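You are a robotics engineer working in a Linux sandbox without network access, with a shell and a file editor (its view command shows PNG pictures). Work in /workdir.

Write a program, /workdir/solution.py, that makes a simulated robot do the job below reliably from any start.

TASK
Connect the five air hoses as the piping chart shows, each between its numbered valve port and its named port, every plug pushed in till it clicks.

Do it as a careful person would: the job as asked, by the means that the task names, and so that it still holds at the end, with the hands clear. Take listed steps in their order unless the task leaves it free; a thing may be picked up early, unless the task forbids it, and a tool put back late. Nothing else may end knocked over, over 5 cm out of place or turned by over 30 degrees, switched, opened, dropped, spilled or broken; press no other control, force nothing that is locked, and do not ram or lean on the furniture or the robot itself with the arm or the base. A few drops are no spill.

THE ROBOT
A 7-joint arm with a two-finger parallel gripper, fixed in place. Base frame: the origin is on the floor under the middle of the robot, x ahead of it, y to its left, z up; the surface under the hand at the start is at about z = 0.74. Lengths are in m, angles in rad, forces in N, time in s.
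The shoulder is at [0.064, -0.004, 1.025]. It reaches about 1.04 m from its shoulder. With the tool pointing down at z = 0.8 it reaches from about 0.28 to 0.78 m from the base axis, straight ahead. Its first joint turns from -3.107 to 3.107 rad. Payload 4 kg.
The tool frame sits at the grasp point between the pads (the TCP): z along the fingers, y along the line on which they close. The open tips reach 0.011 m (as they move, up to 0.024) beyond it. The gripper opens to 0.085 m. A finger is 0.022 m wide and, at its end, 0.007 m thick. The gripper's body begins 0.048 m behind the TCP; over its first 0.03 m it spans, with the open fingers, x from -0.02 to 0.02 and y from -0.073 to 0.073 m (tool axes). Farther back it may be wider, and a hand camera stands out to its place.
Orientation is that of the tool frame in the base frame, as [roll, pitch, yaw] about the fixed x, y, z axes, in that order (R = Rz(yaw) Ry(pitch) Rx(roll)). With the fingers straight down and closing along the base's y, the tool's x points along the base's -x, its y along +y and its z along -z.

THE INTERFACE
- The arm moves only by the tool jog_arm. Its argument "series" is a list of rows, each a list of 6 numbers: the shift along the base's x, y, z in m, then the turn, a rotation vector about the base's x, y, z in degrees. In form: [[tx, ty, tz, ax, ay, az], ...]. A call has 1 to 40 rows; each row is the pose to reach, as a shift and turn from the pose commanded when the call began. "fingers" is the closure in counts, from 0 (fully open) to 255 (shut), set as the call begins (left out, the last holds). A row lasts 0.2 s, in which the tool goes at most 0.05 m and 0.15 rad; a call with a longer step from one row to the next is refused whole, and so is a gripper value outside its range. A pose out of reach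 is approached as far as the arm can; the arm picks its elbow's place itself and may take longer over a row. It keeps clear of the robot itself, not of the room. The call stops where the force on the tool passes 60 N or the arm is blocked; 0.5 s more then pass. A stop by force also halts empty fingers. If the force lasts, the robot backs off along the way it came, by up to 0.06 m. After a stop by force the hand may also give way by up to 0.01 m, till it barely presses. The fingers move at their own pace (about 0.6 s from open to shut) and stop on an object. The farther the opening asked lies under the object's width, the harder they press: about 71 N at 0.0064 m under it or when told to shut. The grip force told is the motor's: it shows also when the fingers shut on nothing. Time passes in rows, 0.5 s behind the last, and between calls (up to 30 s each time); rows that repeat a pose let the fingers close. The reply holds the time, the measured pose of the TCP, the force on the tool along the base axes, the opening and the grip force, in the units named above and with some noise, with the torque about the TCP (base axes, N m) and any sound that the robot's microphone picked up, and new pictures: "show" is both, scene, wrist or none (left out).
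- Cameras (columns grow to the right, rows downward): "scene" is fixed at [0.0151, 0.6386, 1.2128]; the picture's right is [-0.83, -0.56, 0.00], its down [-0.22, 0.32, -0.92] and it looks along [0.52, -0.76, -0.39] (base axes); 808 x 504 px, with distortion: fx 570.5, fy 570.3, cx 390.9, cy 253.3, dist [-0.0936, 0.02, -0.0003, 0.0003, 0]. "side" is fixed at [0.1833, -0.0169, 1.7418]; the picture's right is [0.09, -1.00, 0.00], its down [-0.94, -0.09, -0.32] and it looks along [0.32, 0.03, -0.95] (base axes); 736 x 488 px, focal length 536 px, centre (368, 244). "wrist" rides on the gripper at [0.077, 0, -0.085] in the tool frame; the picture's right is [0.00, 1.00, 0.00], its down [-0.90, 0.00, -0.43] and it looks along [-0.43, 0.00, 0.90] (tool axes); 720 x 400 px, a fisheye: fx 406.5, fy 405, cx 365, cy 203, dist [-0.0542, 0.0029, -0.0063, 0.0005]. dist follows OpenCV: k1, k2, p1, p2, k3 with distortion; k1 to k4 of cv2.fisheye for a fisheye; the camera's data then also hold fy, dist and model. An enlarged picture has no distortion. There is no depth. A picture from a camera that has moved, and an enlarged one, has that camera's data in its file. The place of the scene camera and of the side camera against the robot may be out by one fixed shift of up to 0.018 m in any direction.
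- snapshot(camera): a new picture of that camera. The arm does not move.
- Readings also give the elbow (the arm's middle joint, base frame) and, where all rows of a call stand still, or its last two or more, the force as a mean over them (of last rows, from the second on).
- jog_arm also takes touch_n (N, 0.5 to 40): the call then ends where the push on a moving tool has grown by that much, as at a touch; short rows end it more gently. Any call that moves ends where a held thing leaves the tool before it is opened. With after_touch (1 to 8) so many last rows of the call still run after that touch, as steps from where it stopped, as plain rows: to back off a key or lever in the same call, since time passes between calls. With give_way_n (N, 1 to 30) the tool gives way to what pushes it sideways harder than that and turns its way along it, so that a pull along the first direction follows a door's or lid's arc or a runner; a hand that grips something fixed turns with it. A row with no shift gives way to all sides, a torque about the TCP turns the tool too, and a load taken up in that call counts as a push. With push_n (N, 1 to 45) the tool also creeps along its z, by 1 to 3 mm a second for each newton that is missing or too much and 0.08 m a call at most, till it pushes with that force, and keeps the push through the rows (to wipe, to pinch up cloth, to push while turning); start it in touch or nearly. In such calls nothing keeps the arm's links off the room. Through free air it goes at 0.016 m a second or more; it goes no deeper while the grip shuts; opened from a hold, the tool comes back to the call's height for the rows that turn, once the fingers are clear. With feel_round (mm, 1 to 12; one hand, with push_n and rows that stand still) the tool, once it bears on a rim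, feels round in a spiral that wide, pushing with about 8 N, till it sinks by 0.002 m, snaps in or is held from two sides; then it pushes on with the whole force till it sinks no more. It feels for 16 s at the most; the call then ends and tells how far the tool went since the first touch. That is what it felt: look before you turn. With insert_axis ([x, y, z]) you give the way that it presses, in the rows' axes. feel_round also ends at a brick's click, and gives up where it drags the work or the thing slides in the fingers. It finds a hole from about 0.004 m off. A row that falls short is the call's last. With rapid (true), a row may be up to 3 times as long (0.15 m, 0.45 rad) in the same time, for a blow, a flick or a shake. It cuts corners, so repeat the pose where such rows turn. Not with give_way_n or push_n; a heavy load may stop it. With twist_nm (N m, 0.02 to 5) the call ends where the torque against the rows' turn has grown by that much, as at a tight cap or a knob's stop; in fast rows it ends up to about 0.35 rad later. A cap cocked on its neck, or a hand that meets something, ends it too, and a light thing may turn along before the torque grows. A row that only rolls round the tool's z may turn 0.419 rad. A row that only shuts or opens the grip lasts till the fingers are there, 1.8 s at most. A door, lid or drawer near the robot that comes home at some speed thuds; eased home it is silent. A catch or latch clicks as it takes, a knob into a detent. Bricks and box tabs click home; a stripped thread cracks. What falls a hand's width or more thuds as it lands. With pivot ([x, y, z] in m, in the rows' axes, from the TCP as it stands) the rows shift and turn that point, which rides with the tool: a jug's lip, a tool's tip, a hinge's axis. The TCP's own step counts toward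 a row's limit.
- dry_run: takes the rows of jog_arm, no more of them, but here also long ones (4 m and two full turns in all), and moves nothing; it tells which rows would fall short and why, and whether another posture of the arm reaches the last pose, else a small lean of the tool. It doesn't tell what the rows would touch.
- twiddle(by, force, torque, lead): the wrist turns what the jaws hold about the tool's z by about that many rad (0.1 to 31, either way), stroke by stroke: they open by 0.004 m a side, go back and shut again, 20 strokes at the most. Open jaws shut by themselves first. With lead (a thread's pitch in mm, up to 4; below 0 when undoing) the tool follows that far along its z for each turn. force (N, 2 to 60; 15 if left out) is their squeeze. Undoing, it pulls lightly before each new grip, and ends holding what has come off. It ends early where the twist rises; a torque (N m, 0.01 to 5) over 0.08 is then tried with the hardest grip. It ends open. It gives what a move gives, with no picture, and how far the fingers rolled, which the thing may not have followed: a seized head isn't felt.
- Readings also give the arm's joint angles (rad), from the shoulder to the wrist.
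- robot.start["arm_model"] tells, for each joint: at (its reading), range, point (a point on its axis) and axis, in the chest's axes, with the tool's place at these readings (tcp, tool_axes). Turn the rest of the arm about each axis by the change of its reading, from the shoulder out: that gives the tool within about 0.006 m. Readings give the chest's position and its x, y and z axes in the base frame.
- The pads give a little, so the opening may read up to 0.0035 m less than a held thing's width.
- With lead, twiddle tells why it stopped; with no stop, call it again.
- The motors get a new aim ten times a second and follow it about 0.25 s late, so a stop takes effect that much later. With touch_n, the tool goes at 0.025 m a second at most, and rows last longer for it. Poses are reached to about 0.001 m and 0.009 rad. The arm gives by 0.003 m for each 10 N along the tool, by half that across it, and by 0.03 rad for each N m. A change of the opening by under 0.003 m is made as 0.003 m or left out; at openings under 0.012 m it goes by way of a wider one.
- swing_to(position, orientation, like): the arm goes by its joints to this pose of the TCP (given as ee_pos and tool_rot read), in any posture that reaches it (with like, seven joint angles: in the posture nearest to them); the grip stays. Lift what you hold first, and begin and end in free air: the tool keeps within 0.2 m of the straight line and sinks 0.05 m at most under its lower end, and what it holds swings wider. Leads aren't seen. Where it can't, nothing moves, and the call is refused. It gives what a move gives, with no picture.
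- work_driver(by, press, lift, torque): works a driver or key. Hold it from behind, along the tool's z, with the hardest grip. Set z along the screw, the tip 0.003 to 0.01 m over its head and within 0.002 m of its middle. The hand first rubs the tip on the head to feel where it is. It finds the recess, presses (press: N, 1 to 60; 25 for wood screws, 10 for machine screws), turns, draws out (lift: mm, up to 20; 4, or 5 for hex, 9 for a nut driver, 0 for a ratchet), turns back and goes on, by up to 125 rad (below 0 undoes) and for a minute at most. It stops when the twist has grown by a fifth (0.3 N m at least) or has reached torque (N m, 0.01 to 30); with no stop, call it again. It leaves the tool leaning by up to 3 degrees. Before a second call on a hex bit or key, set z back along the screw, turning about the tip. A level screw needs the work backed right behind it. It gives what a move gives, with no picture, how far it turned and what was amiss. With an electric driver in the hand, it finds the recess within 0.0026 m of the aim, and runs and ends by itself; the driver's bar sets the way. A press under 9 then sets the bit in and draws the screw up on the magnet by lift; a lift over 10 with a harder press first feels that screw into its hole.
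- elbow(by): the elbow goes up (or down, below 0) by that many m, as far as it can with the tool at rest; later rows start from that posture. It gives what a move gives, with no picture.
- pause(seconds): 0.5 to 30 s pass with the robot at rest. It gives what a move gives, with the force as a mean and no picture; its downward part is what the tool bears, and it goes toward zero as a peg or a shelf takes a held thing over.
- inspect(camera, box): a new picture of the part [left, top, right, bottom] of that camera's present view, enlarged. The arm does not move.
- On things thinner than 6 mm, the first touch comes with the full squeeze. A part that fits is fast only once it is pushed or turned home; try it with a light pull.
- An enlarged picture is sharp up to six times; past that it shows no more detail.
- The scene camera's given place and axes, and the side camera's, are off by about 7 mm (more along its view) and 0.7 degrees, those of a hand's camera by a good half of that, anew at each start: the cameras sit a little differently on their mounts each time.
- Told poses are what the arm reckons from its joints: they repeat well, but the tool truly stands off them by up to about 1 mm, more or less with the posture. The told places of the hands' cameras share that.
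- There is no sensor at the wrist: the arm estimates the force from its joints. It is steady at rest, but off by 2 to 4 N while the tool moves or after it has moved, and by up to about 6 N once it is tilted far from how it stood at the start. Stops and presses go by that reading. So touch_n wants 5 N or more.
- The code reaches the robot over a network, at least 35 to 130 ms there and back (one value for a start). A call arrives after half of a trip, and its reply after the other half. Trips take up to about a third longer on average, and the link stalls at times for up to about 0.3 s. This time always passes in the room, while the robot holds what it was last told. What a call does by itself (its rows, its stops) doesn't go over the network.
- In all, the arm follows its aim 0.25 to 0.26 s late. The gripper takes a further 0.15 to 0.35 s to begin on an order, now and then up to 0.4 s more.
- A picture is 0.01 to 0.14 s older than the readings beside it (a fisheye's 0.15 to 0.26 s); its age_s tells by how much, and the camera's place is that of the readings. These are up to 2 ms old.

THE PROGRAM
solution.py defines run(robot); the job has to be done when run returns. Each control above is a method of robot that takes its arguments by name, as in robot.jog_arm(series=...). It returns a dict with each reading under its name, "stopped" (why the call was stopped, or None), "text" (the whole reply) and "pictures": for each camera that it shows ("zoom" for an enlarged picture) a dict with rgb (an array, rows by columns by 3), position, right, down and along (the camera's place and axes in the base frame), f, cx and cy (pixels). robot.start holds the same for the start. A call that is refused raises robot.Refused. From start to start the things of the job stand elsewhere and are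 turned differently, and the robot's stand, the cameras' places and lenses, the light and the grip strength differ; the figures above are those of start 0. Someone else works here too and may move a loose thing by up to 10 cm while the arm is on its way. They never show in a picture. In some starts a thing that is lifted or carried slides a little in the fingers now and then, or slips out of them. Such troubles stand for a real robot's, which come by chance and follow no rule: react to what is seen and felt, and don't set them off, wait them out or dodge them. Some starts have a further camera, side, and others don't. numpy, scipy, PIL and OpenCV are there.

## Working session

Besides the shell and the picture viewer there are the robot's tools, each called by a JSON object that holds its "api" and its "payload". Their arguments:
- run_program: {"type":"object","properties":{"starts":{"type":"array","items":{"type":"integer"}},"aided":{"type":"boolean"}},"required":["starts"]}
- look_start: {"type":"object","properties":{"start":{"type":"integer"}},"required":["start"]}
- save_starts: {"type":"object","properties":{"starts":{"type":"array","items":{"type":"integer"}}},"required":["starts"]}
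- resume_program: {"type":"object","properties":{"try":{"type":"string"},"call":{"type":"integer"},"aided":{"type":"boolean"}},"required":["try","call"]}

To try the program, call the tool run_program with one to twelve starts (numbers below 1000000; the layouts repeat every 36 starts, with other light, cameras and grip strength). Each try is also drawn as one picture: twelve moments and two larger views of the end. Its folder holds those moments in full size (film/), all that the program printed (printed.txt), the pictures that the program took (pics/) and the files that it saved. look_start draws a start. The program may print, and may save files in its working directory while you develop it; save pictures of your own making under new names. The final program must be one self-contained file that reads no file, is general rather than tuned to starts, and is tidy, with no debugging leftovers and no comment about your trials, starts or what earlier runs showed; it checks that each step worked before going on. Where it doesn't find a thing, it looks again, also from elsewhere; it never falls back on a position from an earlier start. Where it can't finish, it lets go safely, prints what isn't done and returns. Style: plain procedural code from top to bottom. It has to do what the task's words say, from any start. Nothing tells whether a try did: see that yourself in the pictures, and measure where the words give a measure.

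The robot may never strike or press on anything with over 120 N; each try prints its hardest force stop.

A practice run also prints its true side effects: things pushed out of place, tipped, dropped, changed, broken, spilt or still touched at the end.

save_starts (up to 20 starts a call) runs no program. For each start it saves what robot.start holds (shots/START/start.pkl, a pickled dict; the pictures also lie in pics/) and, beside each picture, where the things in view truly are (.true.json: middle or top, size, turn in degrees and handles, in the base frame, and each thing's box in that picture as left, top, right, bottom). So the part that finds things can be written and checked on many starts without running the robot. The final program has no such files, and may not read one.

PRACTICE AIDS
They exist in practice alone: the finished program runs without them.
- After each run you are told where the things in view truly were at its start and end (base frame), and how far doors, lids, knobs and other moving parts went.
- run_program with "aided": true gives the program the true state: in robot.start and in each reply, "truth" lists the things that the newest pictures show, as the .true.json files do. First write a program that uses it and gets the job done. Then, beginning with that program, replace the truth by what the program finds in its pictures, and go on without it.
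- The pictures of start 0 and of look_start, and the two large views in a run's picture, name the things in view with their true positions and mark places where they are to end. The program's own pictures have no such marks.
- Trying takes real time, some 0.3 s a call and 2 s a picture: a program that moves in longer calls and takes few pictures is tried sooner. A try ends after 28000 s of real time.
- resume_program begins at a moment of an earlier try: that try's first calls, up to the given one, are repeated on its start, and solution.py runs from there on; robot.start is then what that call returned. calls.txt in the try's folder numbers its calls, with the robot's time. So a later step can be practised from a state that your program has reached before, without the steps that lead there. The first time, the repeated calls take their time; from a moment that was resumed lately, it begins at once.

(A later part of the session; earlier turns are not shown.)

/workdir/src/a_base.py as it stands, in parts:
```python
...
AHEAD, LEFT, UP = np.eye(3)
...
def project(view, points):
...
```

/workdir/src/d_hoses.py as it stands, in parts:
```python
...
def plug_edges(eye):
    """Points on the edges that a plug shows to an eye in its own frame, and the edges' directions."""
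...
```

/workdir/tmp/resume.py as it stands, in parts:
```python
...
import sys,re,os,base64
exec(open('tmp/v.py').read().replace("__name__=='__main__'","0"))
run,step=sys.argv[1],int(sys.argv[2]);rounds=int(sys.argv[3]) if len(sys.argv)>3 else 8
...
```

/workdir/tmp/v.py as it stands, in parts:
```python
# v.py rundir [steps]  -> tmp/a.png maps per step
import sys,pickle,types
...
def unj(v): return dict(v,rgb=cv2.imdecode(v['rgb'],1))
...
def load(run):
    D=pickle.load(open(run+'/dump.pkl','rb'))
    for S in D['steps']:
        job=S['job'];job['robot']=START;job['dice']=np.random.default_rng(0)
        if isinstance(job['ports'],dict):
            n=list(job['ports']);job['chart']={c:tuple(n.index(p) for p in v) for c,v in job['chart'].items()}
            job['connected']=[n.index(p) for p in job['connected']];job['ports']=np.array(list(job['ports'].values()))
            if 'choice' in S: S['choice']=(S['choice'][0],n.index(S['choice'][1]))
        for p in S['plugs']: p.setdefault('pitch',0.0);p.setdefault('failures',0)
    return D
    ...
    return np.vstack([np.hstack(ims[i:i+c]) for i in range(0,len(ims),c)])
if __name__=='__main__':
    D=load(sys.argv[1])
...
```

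View /workdir/runs/012_start30/film.png

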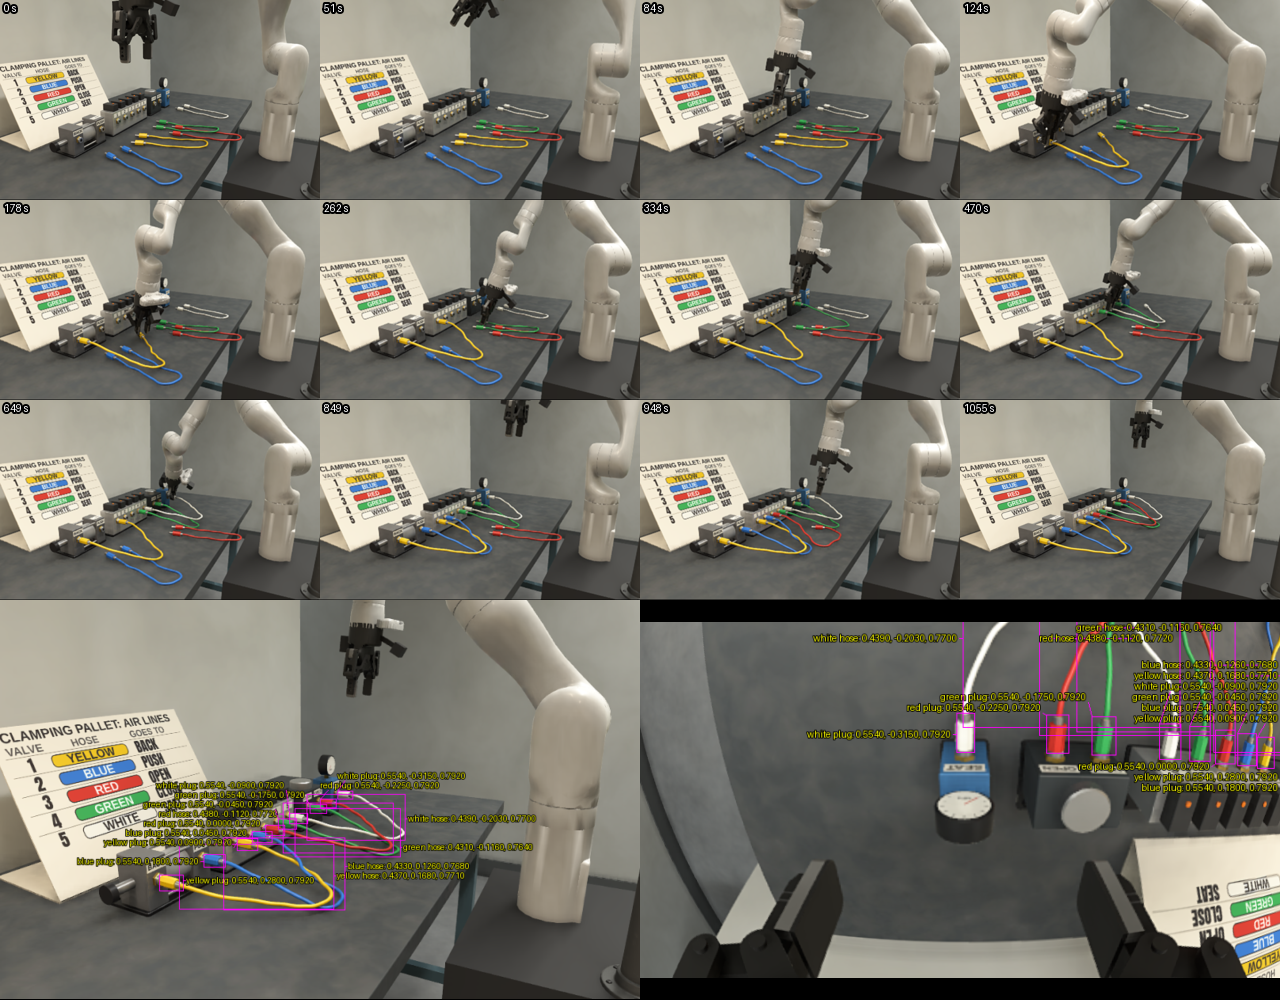

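```bash
cd /workdir && awk '/== step 5 /,/== step 6 /' runs/012_start30/log.txt | cut -c1-420; echo; awk '/== step 7 /,/== step 8 /' runs/012_start23/log.txt | cut -c1-420 | grep -E "lined|push"; echo; awk '/== step 9 /,/SEATED 0/' runs/012_start0/log.txt | cut -c1-260; grep -h -B1 "push False" runs/012_start{0,33,35,5}/log.txt | cut -c1-330; grep -h -A4 "ROLL" runs/012_start{0,33,35,5}/log.txt | grep -E "ROLL|lined|push" | cut -c1-330
```

```text
== step 5 t 496.8 calls 189 b(-95,192,8 -10° 1.7) b(-81,250,9 -10° 1.6) r(-179,0,9 10° 1.7) r(-161,-57,8 20° 1.5) w(-77,-343,12 -50° 1.6)
choice white [ -78.  -344.   752.5] port 9 failures 0
  fit 0.61 [-3.3  0.9 -1.1] [-0.2 -1.   2.6]
close (array([-0.9,  2.5, -2.6]), array([2.6, 1. ]))
  gripcost 0.00
grasp True cost 0.00 lean 0.32 open 0.024 side [0. 0. 0.] slide [ 0. -0.  0.] w 0.0161 dz [ 0.  -0.2  0.5]
  fit 0.49 [ 4.1 -0.7 -3. ] [ 0.4  0.2 -0.6]
  bore [0.  0.5 0.4]
  fit 0.49 [ 1.2  0.3 -0.6] [ 0.4 -0.1 -0.5]
  bore [0.  0.7 0.4]
lined w 0.0161 (array([-6.5, -0.4, 24.1]), 17.3, 'bore', array([0. , 0.7, 0.4])) q [-1.312, 0.988, -1.044, 1.714, -2.129, -0.756, -0.098]
push False max 28 cap 26 -2.6:0,0,0 -0.4:-1,0,0 0.8:0,0,0 3.3:0,0,0 4.7:0,0,0 6.3:-1,0,0 6.3:-6,0,1 6.3:-14,1,3 6.2:-18,1,3 6.3:-24,3,3 6.2:-27,2,1 6.3:-25,3,2 6.3:-26,4,3 6.3:-25,3,3 6.4:0,0,1 lat [-0.5 -0.2]
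ROLL -0.4
  fit 0.42 [ 1.3 -0.5 -0.7] [-1.1  0.7 -0.2]
  bore [0.  1.4 0.5]
lined w 0.0161 (array([-7.5, -0.9, 25.2]), 18.0, 'bore', array([0. , 1.4, 0.5])) q [-0.906, 0.74, -0.588, 1.99, -1.534, -0.545, -0.864]
  ! stopped in row 4: the arm was blocked; the commanded pose is None [ -35.1 -304.8  812.7] [-50.9   6.3  -1.2]
push False max 51 cap 38 -3.0:0,0,0 -0.6:0,0,1 1.0:1,0,1 3.5:2,0,1 5.3:1,-1,2 7.3:2,0,1 7.9:-2,1,1 7.9:-7,0,2 7.8:-11,1,1 7.8:-15,3,2 7.8:-19,4,3 7.8:-25,2,4 7.9:-28,2,2 7.9:-33,2,2 7.8:-38,1,2 7.9:-42,2,3 7.9:-44,3,0 8.0:-46,5,1 7.9:-46,4,2 7.9:-47,5,0 8.1:-50,5,2 8.0:-50,5,0 lat [-2.4 -1.1]
ROLL -0.6
  fit 0.41 [-0.4 -0.3  0.4] [-0.3  1.6 -0.1]
  fit 0.50 [-3.1 -0.3  1.1] [-0.2 -3.  -0.1]
  bore [0.  1.4 0.8]
  fit 0.49 [-1.8  0.2  1.4] [-0.6  0.7 -0.1]
  bore [0.  1.5 0.9]
lined w 0.0161 (array([-3.5, -1. , 21.3]), 15.7, 'bore', array([0. , 1.5, 0.9])) q [-0.768, 0.805, -0.609, 2.037, -1.335, -0.845, -1.117]
push True max 25 cap 40 -3.0:0,0,0 -0.5:0,0,1 1.2:-1,-1,1 3.4:1,0,3 4.2:0,0,0 4.6:-2,-2,0 6.8:-3,-2,-2 7.7:-6,-1,0 11.5:-6,-1,-1 11.9:-9,0,-1 12.6:-14,0,0 13.4:-17,1,0 13.9:-20,1,0 13.9:-25,2,0 18.0:-25,0,0 18.0:-3,0,2 lat [-1.  -1.4]

== step 6 t 679.7 calls 280 b(-95,192,9 -10° 1.7) b(-81,250,9 -10° 1.6) r(-179,0,8 10° 1.6) r(-161,-57,8 20° 1.5)

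lined w 0.016 (array([-3.6,  0.5, 20.7]), 16.7, 'bore', array([0. , 0.3, 0.7])) q [-0.948, 0.792, -0.925, 2.04, -1.927, -0.56, -0.778]
push True max 41 cap 34 -2.5:0,0,0 -1.0:-1,0,0 1.4:0,0,-1 3.5:-1,0,0 4.6:-2,1,0 5.3:-5,1,0 5.8:-7,2,0 6.6:-9,2,1 7.3:-12,2,0 10.8:-10,1,0 11.1:-15,1,2 11.3:-20,2,1 11.7:-25,3,1 12.8:-29,2,2 12.9:-35,3,3 13.0:-38,3,3 13.1:-39,4,3 13.1:-41,6,3 17.3:-39,5,0 17.3:0,0,0 lat [-0.2 -1. ]

== step 9 t 888.3 calls 354 b(-33,280,9 25° 1.6)
choice blue [-34.  280.  749.5] port 1 failures 0
  fit 0.45 [-0.8  0.4 -0. ] [ 0.3 -0.7  0.4]
  fit 0.43 [ 0.4 -0.2 -2. ] [41.6 -1.1  0.2]
  fit 0.38 [ 4.7 -0.6  0.9] [43.1 -6.3  0.6]
  fit 0.52 [-0.4  0.4  0.2] [ 0.2 -0.8  0.6]
close (array([ 0.3,  0.1, -1.3]), array([0.6, 0.8]))
  gripcost 2.55
grasp True cost 2.55 lean 0.46 open 0.028 side [ -0. -24.   0.] slide [0. 0. 0.] w 0.016 dz [0.3 0.6 0.1]
  ! stopped in row 4: the force on the tool changed by as much a None [-58.9 271.2 804.7] [ 2.1  0.4 -1.9]
  shift [-55.4  23.    0. ]

== step 10 t 963.8 calls 376 b(-79,340,8 50° 1.6)
choice blue [-80. 340. 748.] port 1 failures 0
  fit 0.65 [-1.3 -0.9  1.2] [-0.3 -1.2 -0.1]
close (array([ 0.3, -1.1,  0. ]), array([-0.1,  1.2]))
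  gripcost 0.00
grasp True cost 0.00 lean 0.32 open 0.024 side [0. 0. 0.] slide [0. 0. 0.] w 0.016 dz [-0.1  0.   0.4]
  fit 0.62 [ 1.2  1.6 -1.2] [-0.2 -0.3  0.2]
  bore [0.  0.4 0.7]
lined w 0.016 (array([-3.5,  1.6, 22.6]), 16.8, 'bore', array([0. , 0.4, 0.7])) q [0.087, 0.73, -0.503, 1.824, -2.204, -0.567, -1.215]
push True max 17 cap 49 -3.1:0,0,0 -1.1:-1,0,0 0.9:0,0,-1 3.3:0,0,-2 4.0:-2,1,-2 5.7:0,2,-4 6.9:-2,2,-4 11.0:-4,2,-4 11.6:-8,0,-2 12.5:-13,0,0 13.1:-16,0,-1 17.1:-16,0,0 17.1:-4,0,-1 lat [-0.1 -1.4]
  fit 0.53 [0.9 0.6 0.2] [-1.4 -0.9 -0.1]
SEATED 0 True
lined w 0.016 (array([-3.6,  1.6, 21.6]), 16.8, 'bore', array([0. , 0.3, 0.8])) q [-1.021, 0.892, -0.869, 1.749, -2.19, -0.635, -0.291]
push False max 30 cap 27 -2.4:0,0,0 -0.9:0,0,0 1.6:-1,2,1 3.1:-1,2,0 4.7:-4,1,1 4.9:-5,1,0 5.6:-8,1,2 6.3:-8,2,0 9.7:-10,1,0 10.4:-13,1,2 10.5:-19,1,1 11.8:-23,2,1 11.8:-28,2,2 11.8:-29,2,2 12.0:-29,4,3 12.0:-29,4,2 12.1:-2,0,0 lat [ 0.6 -0.3]
--
lined w 0.0161 (array([-3.2,  0. , 21.7]), 17.5, 'bore', array([0. , 0.5, 0.4])) q [-0.047, 0.916, -0.682, 1.506, -2.461, -0.663, -0.061]
push False max 26 cap 26 -3.2:0,0,0 -1.1:0,0,0 1.2:0,0,0 3.3:0,1,0 4.0:-1,1,1 5.0:-3,2,0 5.6:-7,3,1 8.1:-6,3,1 9.9:-9,2,1 10.3:-12,2,2 10.7:-17,3,3 11.9:-20,3,3 11.9:-25,2,3 12.0:-26,3,3 12.1:-26,3,4 12.1:-26,2,2 12.2:-3,0,0 lat [ 0.1 -0.7]
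--
lined w 0.0161 (array([-4.2,  0.5, 22. ]), 17.4, 'bore', array([0. , 0.3, 0.3])) q [-0.016, 0.894, -0.621, 1.51, -2.536, -0.634, -0.007]
push False max 27 cap 26 -3.1:0,0,0 -0.8:0,0,0 0.9:0,0,0 2.8:0,0,0 3.7:-1,0,0 5.2:-4,2,0 5.6:-7,2,0 6.4:-10,2,1 7.1:-14,2,2 10.6:-12,2,1 10.7:-17,2,3 11.3:-20,4,3 11.4:-26,4,4 11.6:-26,4,4 11.6:-27,3,4 11.5:-26,3,3 11.7:-1,0,0 lat [ 0.3 -0.3]
--
lined w 0.0161 (array([-4.3,  0.5, 22.1]), 16.4, 'bore', array([0. , 0.2, 0.7])) q [0.096, 0.84, -0.545, 1.593, -2.578, -0.562, -0.086]
push False max 27 cap 26 -3.2:0,0,0 -1.7:0,0,0 0.4:0,0,0 2.4:0,0,0 3.9:0,0,-1 4.8:-4,0,-1 5.2:-6,0,0 5.8:-10,0,0 8.3:-10,0,0 9.8:-10,0,0 10.3:-14,0,1 10.9:-19,0,1 11.4:-24,0,2 11.4:-26,1,3 11.4:-27,1,3 11.5:-27,2,2 11.5:-25,1,2 11.6:0,0,-3 lat [ 0.2 -0.8]
--
lined w 0.016 (array([-3.3,  0.8, 21.1]), 16.7, 'bore', array([0. , 0.3, 0.7])) q [-1.381, 1.194, -1.321, 1.672, -1.866, -1.016, -0.218]
push False max 28 cap 26 -2.9:0,0,0 -1.5:0,-1,0 0.5:0,-1,0 2.3:-2,0,1 3.6:-2,2,2 4.5:-8,2,2 5.0:-9,1,3 5.7:-9,2,1 8.8:-6,0,0 9.4:-12,1,2 9.9:-16,1,3 10.5:-21,3,4 10.5:-26,3,2 10.8:-27,5,2 10.9:-27,5,2 11.1:-27,6,3 11.2:-2,0,-1 lat [-0.2  0. ]
ROLL -0.4
lined w 0.016 (array([-3.7,  1.8, 21.7]), 16.7, 'bore', array([ 0. ,  0.5, -0.2])) q [-0.567, 0.738, -0.478, 1.927, -1.695, -0.606, -0.953]
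push True max 32 cap 39 -2.3:0,0,0 -0.9:0,0,0 1.7:0,-1,0 3.2:0,0,-1 4.6:-1,-1,-2 5.0:-3,-2,-1 5.5:-5,-1,-1 6.5:-8,-1,0 9.8:-8,0,-1 10.8:-12,1,0 10.8:-17,0,1 11.8:-19,0,2 11.7:-24,1,3 11.8:-31,2,3 15.0:-31,1,1 16.6:1,0,-1 lat [-0.1 -0.8]
ROLL -0.4
lined w 0.0161 (array([-4. , -0. , 22.4]), 17.3, 'bore', array([0. , 0.4, 0.5])) q [0.421, 0.778, -0.206, 1.702, -2.061, -0.494, -0.625]
push True max 21 cap 30 -3.0:0,0,0 -0.5:0,0,-1 1.6:0,0,0 3.2:0,0,0 5.3:0,-1,0 5.8:-2,0,0 6.1:-5,0,0 7.2:-8,0,0 10.6:-7,0,0 11.2:-12,1,1 11.7:-16,2,1 11.9:-19,1,2 14.4:-21,0,1 17.0:-21,0,1 17.1:-1,-2,-1 lat [ 0.1 -1.2]
ROLL -0.4
lined w 0.0161 (array([-4.4,  0.3, 22.1]), 17.6, 'bore', array([0. , 0.7, 0.4])) q [0.405, 0.784, -0.234, 1.702, -2.035, -0.511, -0.642]
push True max 33 cap 31 -3.5:0,0,0 -1.1:0,0,-1 0.8:0,1,0 2.4:0,1,0 4.7:0,0,-1 5.1:-2,0,-2 5.7:-4,0,-1 6.0:-7,0,-1 9.3:-8,0,-1 10.7:-9,1,0 11.1:-14,2,1 11.6:-19,2,1 11.6:-22,1,2 12.8:-26,2,1 12.8:-33,3,4 16.9:-32,3,2 17.0:-3,0,0 lat [-0.6 -0.8]
ROLL -0.4
lined w 0.0161 (array([-4.2,  0.3, 21.6]), 16.3, 'bore', array([0. , 0.4, 0.5])) q [0.51, 0.773, -0.234, 1.719, -2.051, -0.571, -0.724]
push True max 28 cap 32 -3.7:0,0,0 -1.8:0,0,0 0.4:0,0,0 2.1:0,0,0 4.0:0,0,0 4.4:-3,0,0 5.0:-6,1,0 5.7:-9,1,0 6.6:-10,2,0 9.9:-9,2,0 10.4:-13,2,1 10.9:-19,3,2 10.9:-23,3,3 11.4:-27,4,3 15.4:-27,3,1 16.1:0,0,-3 lat [-0.1 -0.3]
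ROLL -0.4
lined w 0.016 (array([-3.4,  0.5, 21. ]), 16.8, 'bore', array([0. , 0.3, 0.3])) q [-1.185, 1.031, -1.117, 1.936, -1.412, -1.004, -0.756]
push True max 26 cap 34 -2.5:0,0,0 -1.0:0,1,0 1.0:-1,0,1 3.1:0,0,0 3.9:-2,1,-1 4.4:-5,1,0 5.5:-8,3,0 8.1:-7,1,0 9.2:-10,1,0 9.8:-14,3,0 10.2:-19,3,1 11.0:-20,3,1 13.3:-24,2,0 15.5:-26,3,1 15.6:-3,0,1 lat [-0.3  0.1]
```

```bash
cd /workdir && cat > tmp/f1.py <<'EOF'
# f1.py run step [indices]
exec(open('tmp/v.py').read().replace("__name__=='__main__'","0"))
D=pickle.load(open(sys.argv[1]+'/dump.pkl','rb'))
F=[f for f in D['fits'] if f[0]==int(sys.argv[2])]
idx=[int(a) for a in sys.argv[3:]] or range(len(F))
ims=[]
for i in idx:
    _,v,m,R,r=F[i];v=unj(v);im=v['rgb'][...,::-1].copy()
    pts,_d=plug_edges(r[1].inv().apply(v['origin']-r[0]))
    raw=im.copy()
    for p in project(v,r[0]+r[1].apply(pts)): cv2.circle(im,(int(p[0]),int(p[1])),1,(0,0,255),-1)
    c=project(v,r[0]+0.005*AHEAD).astype(int);h=int(im.shape[0]*0.42);x0=max(c[0]-h//2-20,0);y0=max(c[1]-h,0)
    crop=lambda a:cv2.resize(a[y0:y0+2*h,x0:x0+h+40],(330,600))[::-1,::-1]
    ims+=[crop(raw),crop(im)] if len(ims)==0 else [crop(im)]
    print(i,im.shape,'%.2f'%r[2])
cv2.imwrite('tmp/a.png',np.hstack(ims))
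EOF
python tmp/f1.py runs/012_start30 5 1 2 3 6
```

```text
1 (720, 720, 3) 0.49
2 (720, 720, 3) 0.49
3 (720, 720, 3) 0.42
6 (720, 720, 3) 0.49
```

View /workdir/tmp/a.png

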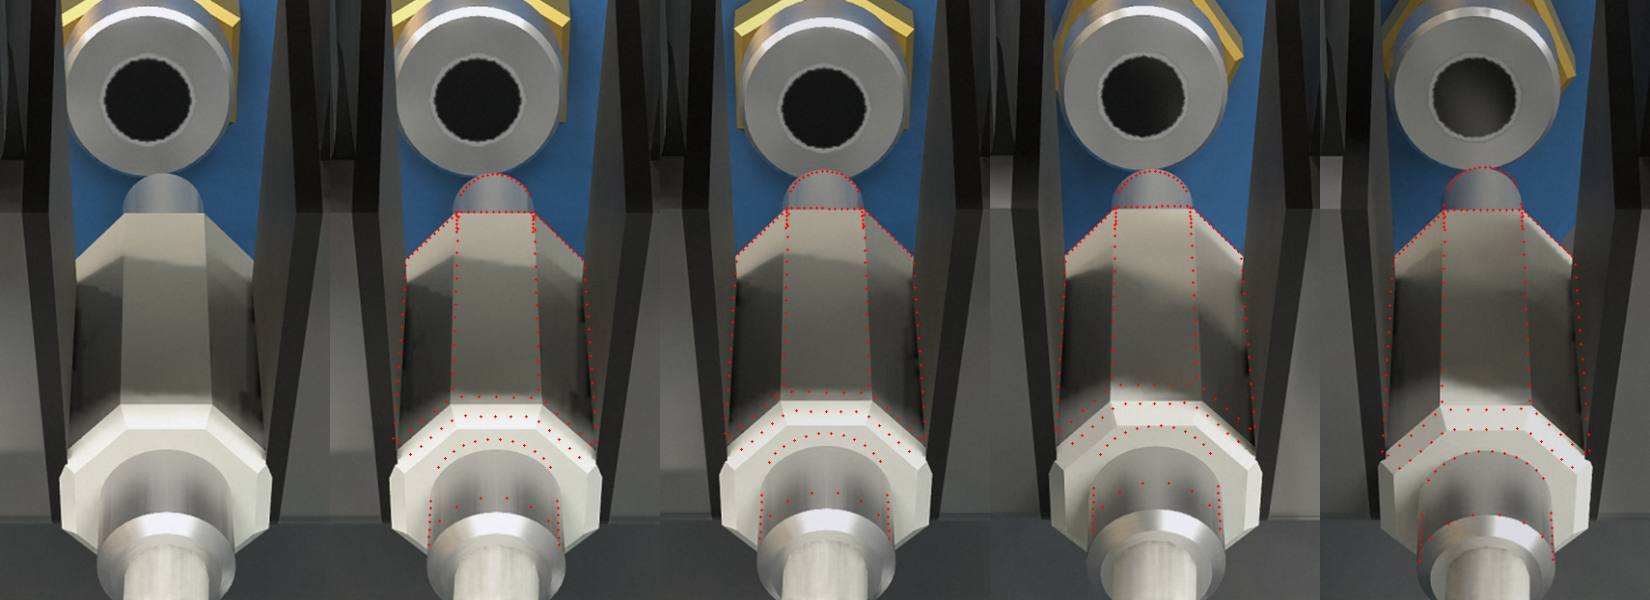

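```bash
cd /workdir && ls . src runs tmp && cat build.sh && cat src/a_base.py src/b_ports.py
```

```text
.:
__pycache__
build.sh
pics
runs
shots
solution.py
src
src_old009
start0
tmp

runs:
003_start0
004_start0
004_start1
004_start14
004_start26
004_start3
004_start7
005_start0
006_start1
006_start26
006_start30
006_start7
007_start0
007_start1
008_start0
009_start0
009_start1
009_start26
009_start30
009_start33
009_start7
010_start0
011_start33
012_start0
012_start23
012_start30
012_start33
012_start35
012_start5

src:
a_base.py
b_ports.py
c_chart.py
d_hoses.py
e_plan.py
f_work.py
x_run1.py
x_survey.py
z_debug.py

tmp:
a.png
b.png
c.png
c1.py
c2.py
c3.py
c4.py
f1.py
fk.py
ik.py
ik2.py
lib.py
m.py
mont.py
o1.py
r1.py
resume.py
s.sh
stat.py
sum.py
t1.py
t10.py
t11.py
t2.py
t3.py
t4.py
t5.py
t6.py
t7.py
t8.py
t9.py
v.py
#!/bin/sh
cd /workdir; cat src/[a-h]_*.py > solution.py
[ "$1" = final ] || cat src/z_debug.py >> solution.py
python -m py_compile solution.py
"""Connects the five air hoses as the piping chart shows.

Positions are in the bench frame: x points into the ports and is 0 at their mouths,
y runs along their row to the left, and z is the height over the floor.
"""
import functools
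import itertools

import cv2
import numpy as np
from scipy import ndimage
from scipy.optimize import least_squares, linear_sum_assignment, minimize
from scipy.spatial.transform import Rotation

AHEAD, LEFT, UP = np.eye(3)
TABLE_Z = 0.74
COLOURS = ("yellow", "blue", "red", "green", "white")

# The hand
CAMERA_IN_TOOL = np.array([0.077, 0.0, -0.085])
CAMERA_VIEW_IN_TOOL = np.array([-0.43, 0.0, 0.903])
FINGER_REACH = 0.0237
FINGER_HALF_WIDTH = 0.011
FINGER_THICKNESS = 0.007
FULL_OPENING = 0.085
WRIST_TO_TCP = 0.313
LEAST_WRIST_REACH = 0.255

# A plug, along its axis from the middle of its eight-sided body
PLUG_RADIUS = 0.008
PLUG_HALF_BODY = 0.0141
PLUG_TIP = 0.0283
PLUG_TAIL = -0.0219
STEM_RADIUS = 0.0037
FERRULE_RADIUS = 0.005
HOSE_RADIUS = 0.003
HOSE_LENGTH = 0.44

# The fixture
BORE_RADIUS = 0.0043
VALVE_PITCH = 0.045
BUTTON_HEIGHT = 0.111
BUTTON_SETBACK = 0.025
PORT_HEIGHT = 0.052
FACE_SETBACK = 0.012


# ---------------------------------------------------------------- geometry

def unit(v):
    return v / np.linalg.norm(v, axis=-1, keepdims=True)


def heading(yaw):
    return np.array([np.cos(yaw), np.sin(yaw), 0.0])


def yaw_of(v):
    return np.arctan2(v[1], v[0])


def wrap(angle):
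    return (angle + np.pi) % (2 * np.pi) - np.pi


def tool_rotation(yaw, lean):
    """Fingers down and pointing forward by lean, the camera behind them, facing yaw."""
    return Rotation.from_euler("yz", [np.pi - lean, yaw])


# ---------------------------------------------------------------- cameras

def view_of(job, picture, mount=None):
    """A picture of the hand's camera with its pose in the bench frame, the mount's error taken out."""
    mount = job["mount"] if mount is None else mount
    axes = Rotation.from_matrix([picture["right"], picture["down"], picture["along"]]).as_matrix()
    origin = np.array(picture["position"], float) + mount[:3] @ axes
    axes = Rotation.from_rotvec(mount[3:]).as_matrix().T @ axes
    return dict(picture, origin=job["turn"].inv().apply(origin - job["origin"]), axes=axes @ job["turn"].as_matrix())


def project(view, points):
    local = (np.asarray(points, float) - view["origin"]) @ view["axes"].T
    if view.get("model") == "fisheye":
        across = np.hypot(local[..., 0], local[..., 1]) + 1e-12
        angle = np.minimum(np.arctan2(across, local[..., 2]), 1.3)
        scale = angle * np.polyval(np.r_[view["dist"][3::-1], 1], angle**2) / across
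    else:
        scale = 1 / np.maximum(local[..., 2], 1e-4)
    return np.stack([local[..., 0] * scale * view["f"] + view["cx"],
                     local[..., 1] * scale * view.get("fy", view["f"]) + view["cy"]], -1)


def rays(view, pixels):
    pixels = np.asarray(pixels, float).reshape(-1, 2)
    flat = (pixels - [view["cx"], view["cy"]]) / [view["f"], view.get("fy", view["f"])]
    if view.get("model") == "fisheye":
        flat = cv2.fisheye.undistortPoints(flat[:, None], np.eye(3), np.array(view["dist"][:4], float))[:, 0]
    return unit(np.c_[flat, np.ones(len(flat))] @ view["axes"])


def on_plane(view, pixels, point, normal):
    way = rays(view, pixels)
    return view["origin"] + way * (((point - view["origin"]) @ normal) / (way @ normal))[:, None]


def sample(image, pixels, outside=0, method=cv2.INTER_LINEAR):
    pixels = pixels.astype(np.float32)
    return cv2.remap(image, pixels[..., 0], pixels[..., 1], method, borderMode=cv2.BORDER_CONSTANT, borderValue=outside)


def enlarge(job, point, half):
    """An enlarged picture of the hand's camera, half pixels of the plain picture each way round a point."""
    position = job["position"] + job["rotation"].apply(CAMERA_IN_TOOL)
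    axes = job["rotation"].apply([LEFT, np.cross(CAMERA_VIEW_IN_TOOL, LEFT), CAMERA_VIEW_IN_TOOL])
    lens = job["robot"].start["pictures"]["wrist"]
    pixel = project(dict(lens, origin=position + job["mount"][:3] @ axes, axes=axes), point)
    column, row = np.clip(pixel, half, np.array(lens["rgb"].shape[1::-1]) - half).astype(int).tolist()
    reply = job["robot"].inspect(camera="wrist", box=[column - half, row - half, column + half, row + half])
    return view_of(job, reply["pictures"]["zoom"])


# ---------------------------------------------------------------- moving

def take_readings(job, reply):
    to_bench = job["turn"].inv()
    job["reply"] = reply
    job["position"] = to_bench.apply(np.array(reply["ee_pos"]) - job["origin"])
    job["rotation"] = to_bench * Rotation.from_euler("xyz", reply["tool_rot"])
    job["force"] = to_bench.apply(reply.get("mean force", reply["wrist_force"]))
    job["width"] = reply["width"]
    return reply


def jog(job, shifts, turns=None, opening=None, **options):
    """Rows of shifts and turns in the bench frame; opening is in m."""
    turns = np.zeros((len(shifts), 3)) if turns is None else turns
    rows = np.c_[job["turn"].apply(shifts), np.degrees(job["turn"].apply(turns))]
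    if opening is not None:
        options["fingers"] = int(np.clip(np.interp(opening, [0, 0.008, 0.0308, 0.0348, FULL_OPENING], [255, 226, 165, 150, 0]), 0, 255))
    return take_readings(job, job["robot"].jog_arm(series=rows.tolist(), **options))


def move(job, position, rotation=None, step=0.04, **options):
    """A straight, eased move of the TCP. Tells whether it arrived."""
    shift = np.asarray(position) - job["position"]
    turn = np.zeros(3) if rotation is None else (rotation * job["rotation"].inv()).as_rotvec()
    count = min(int(1.5 * max(np.linalg.norm(shift) / step, np.linalg.norm(turn) / 0.13)) + 1, 38)
    part = np.linspace(0, 1, count + 1)[1:]
    part = np.r_[3 * part**2 - 2 * part**3, 1, 1][:, None]
    return jog(job, part * shift, part * turn, **options)["stopped"] is None and np.linalg.norm(job["position"] - position) < 0.006


def set_fingers(job, opening):
    jog(job, np.zeros((4, 3)), opening=opening)


def picture_from(job, camera, yaw, lean, **options):
    """Takes the hand's camera to a place and gives its picture."""
    rotation = tool_rotation(yaw, lean)
    move(job, camera - rotation.apply(CAMERA_IN_TOOL), rotation, show="wrist", **options)
    return job["reply"]["pictures"]["wrist"]


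def picture_of(job, target, yaw, lean, distance):
    return picture_from(job, target - distance * tool_rotation(yaw, lean).apply(CAMERA_VIEW_IN_TOOL), yaw, lean)


def set_bench(job, origin, inward):
    """Moves the bench frame to this origin and direction, given in the present frame."""
    job["origin"] = job["origin"] + job["turn"].apply(origin * [1, 1, 0])
    job["turn"] = job["turn"] * Rotation.from_euler("z", yaw_of(inward))
    take_readings(job, job["reply"])


def take_working_posture(job):
    """Turns the wrist over, so that its last joint has room both ways with the camera behind the hand."""
    bearing = yaw_of(job["position"])
    for radius, height, lean in ((0.52, 1.15, 0.2), (0.5, 1.2, 0.5), (0.56, 1.25, 0.8)):
        try:
            reply = job["robot"].swing_to(position=(radius * heading(bearing) + height * UP).tolist(),
                                          orientation=tool_rotation(bearing, lean).as_euler("xyz").tolist(),
                                          like=[bearing - 0.8, 0.55, -1.1, 1.5, -2.55, -1.3, -0.7])
        except job["robot"].Refused:
            continue
        if take_readings(job, reply)["joint angles"][5] < 0:
            return


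# ---------------------------------------------------------------- the ports

def find_buttons(view):
    """The row of five orange buttons on the valves: its middle and the way into the ports, or None."""
    hue, saturation, value = cv2.split(cv2.cvtColor(view["rgb"], cv2.COLOR_RGB2HSV))
    orange = (hue >= 5) & (hue <= 17) & (saturation > 130) & (value > 70)
    count, _, stats, middles = cv2.connectedComponentsWithStats(orange.astype(np.uint8))
    keep = [i for i in range(1, count) if 4 <= stats[i, 4] <= 150 and stats[i, 4] > 0.5 * stats[i, 2] * stats[i, 3]]
    if len(keep) < 5:
        return None
    spots = on_plane(view, middles[keep], (TABLE_Z + BUTTON_HEIGHT) * UP, UP)
    least, best = 0.005, None
    for first, last in itertools.combinations(spots, 2):
        if abs(np.linalg.norm(last - first) - 4 * VALVE_PITCH) < 0.015:
            row = np.linspace(first, last, 5)
            miss = np.linalg.norm(row[:, None] - spots, axis=2).min(1).max()
            if miss < least:
                least, best = miss, row
    if best is None:
        return None
    inward = unit(np.cross(best[4] - best[0], UP))
    return best[2], inward * np.sign(inward @ (best[2] - view["origin"]))


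def find_bench(job):
    """Looks round for the valves and puts the bench frame roughly on their ports."""
    bearing = yaw_of(job["position"])
    side = -1 if bearing > 0 else 1
    for change in (0, 0.5, 1.0, 0.25, -0.25, -0.5, -1.0):
        yaw = bearing + side * change
        found = find_buttons(view_of(job, picture_from(job, 0.38 * heading(yaw) + 1.18 * UP, yaw, 0.2, opening=FULL_OPENING)))
        if found:
            set_bench(job, found[0] - BUTTON_SETBACK * found[1], found[1])
            found = find_buttons(view_of(job, picture_of(job, (TABLE_Z + PORT_HEIGHT) * UP, 0, 0.25, 0.33))) or (BUTTON_SETBACK * AHEAD, AHEAD)
            set_bench(job, found[0] - BUTTON_SETBACK * found[1], found[1])
            return True
    return False


def face_on(view, middle, width, height, cell):
    """An upright patch across the ports as seen from straight ahead, and its points."""
    columns, rows = int(width / cell / 2), int(height / cell / 2)
    points = middle - cell * (np.arange(-columns, columns + 1)[:, None] * LEFT + np.arange(-rows, rows + 1)[:, None, None] * UP)
    return sample(view["rgb"], project(view, points)), points


def bore_score(patch, cell):
    """How much each place of a patch looks like a dark bore within a lighter collar, up to 1."""
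    reach = int(0.0068 / cell)
    radius = np.hypot(*np.mgrid[-reach:reach + 1, -reach:reach + 1]) * cell
    inside = (radius <= reach * cell).astype(np.float32)
    pattern = np.clip((radius - BORE_RADIUS) / 0.0008, -0.5, 0.5)
    pattern = (pattern - pattern[inside > 0].mean()) * inside
    pattern = (pattern / np.linalg.norm(pattern)).astype(np.float32)
    light = np.log(patch.astype(np.float32).mean(2) + 8)
    mean = cv2.filter2D(light, -1, inside / inside.sum())
    spread = cv2.filter2D(light**2, -1, inside / inside.sum()) - mean**2
    return cv2.filter2D(light, -1, pattern) / np.sqrt((np.maximum(spread, 0) + 0.01) * inside.sum())


def find_bore(view, guess, reach, least=0.72):
    """Where the bore within reach of a guess lies in the guess's plane, or None."""
    cell = 0.0002
    patch, points = face_on(view, guess, 2 * reach + 0.016, 2 * reach + 0.016, cell)
    score = bore_score(patch, cell)
    score[np.linalg.norm(points - guess, axis=2) > reach] = -1
    row, column = np.unravel_index(score.argmax(), score.shape)
    if score[row, column] < least or score[row - 1:row + 2, column - 1:column + 2].min() < 0:
        return None
    weight = np.maximum(score - (score[row, column] - 0.05), 0)
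    return np.tensordot(weight, points, 2) / weight.sum()


def shows_face(view, points):
    """Whether the view shows these points well enough from the front."""
    pixels = project(view, points)
    inside = ((pixels > 15) & (pixels < np.array(view["rgb"].shape[1::-1]) - 15)).all(-1)
    return inside & (unit(points - view["origin"]) @ AHEAD > 0.5)


def fit_mouths(job, pictures, mouths, reach):
    """Fits the ports' mouths and the error of the camera's mount to the bores in all pictures."""
    seen = []
    for picture in pictures:
        view = view_of(job, picture)
        found = {i: find_bore(view, mouths[i], reach) for i in np.flatnonzero(shows_face(view, mouths))}
        which = [i for i in found if found[i] is not None]
        seen.append((which, project(view, np.reshape([found[i] for i in which], (-1, 3)))))

    def errors(x):
        parts = [x[:3] / 0.003, x[3:6] / 0.005, (x[6:] - mouths.ravel()) / 0.02]
        for picture, (which, pixels) in zip(pictures, seen):
            parts.append((project(view_of(job, picture, x[:6]), x[6:].reshape(-1, 3)[which]) - pixels).ravel() / 0.6)
        return np.concatenate(parts)

    fit = least_squares(errors, np.r_[job["mount"], mouths.ravel()], loss="soft_l1", f_scale=2, x_scale=0.001)
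    job["mount"], mouths = fit.x[:6], fit.x[6:].reshape(-1, 3)
    weights = np.bincount(sum((which for which, _ in seen), []), minlength=len(mouths)) ** 2 + 1e-3
    slope, depth = np.polyfit(mouths[:, 1], mouths[:, 0], 1, w=weights)
    set_bench(job, depth * AHEAD, AHEAD - slope * LEFT)
    return np.c_[np.zeros(len(mouths)), mouths[:, 1], np.full(len(mouths), np.average(mouths[:, 2], weights=weights))]


def scan_for_bores(job, pictures, height):
    """The ten likeliest bores along the ports' line, from left to right, or None."""
    cell = 0.0005
    total, count = 0, 0
    for picture in pictures:
        view = view_of(job, picture)
        patch, points = face_on(view, height * UP, 0.9, 0.03, cell)
        shown = shows_face(view, points)
        total = total + shown * ndimage.maximum_filter(bore_score(patch, cell), 5)
        count = count + shown
    score = ndimage.uniform_filter(total / np.maximum(count, 2), 3)
    score = score[np.abs(points[:, 0, 2] - height) < 0.003].max(0)
    mouths = []
    for _ in range(2 * len(COLOURS)):
        best = score.argmax()
        if score[best] < 0.55:
            return None
        mouths.append([0, points[0, best, 1], height])
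        score[np.abs(points[0, :, 1] - points[0, best, 1]) < 0.03] = -1
    return np.array(sorted(mouths, key=lambda mouth: -mouth[1]))


def find_ports(job, nudge):
    """Looks at the fixture from several sides. Gives the ten mouths (or None) and the pictures."""
    looks = ((0.2, -0.4, 0.35, 0.25), (0.24, 0, 0.45, 0.22), (0.2, 0.45, 0.3, 0.25), (0, 0.45, 0.3, 0.24), (0, 0, 0.55, 0.21),
             (-0.02, -0.45, 0.3, 0.24), (-0.2, -0.45, 0.3, 0.26), (-0.25, 0, 0.45, 0.22), (-0.22, 0.4, 0.35, 0.26))
    height = TABLE_Z + PORT_HEIGHT
    pictures = [picture_of(job, (side + nudge) * LEFT + height * UP, yaw, lean + abs(nudge), distance) for side, yaw, lean, distance in looks]
    valves = height * UP + VALVE_PITCH * np.arange(-2, 3)[:, None] * LEFT
    valves = fit_mouths(job, pictures, fit_mouths(job, pictures, valves, 0.012), 0.004)
    mouths = scan_for_bores(job, pictures, valves[0, 2])
    return (None if mouths is None else fit_mouths(job, pictures, mouths, 0.004)), pictures
```

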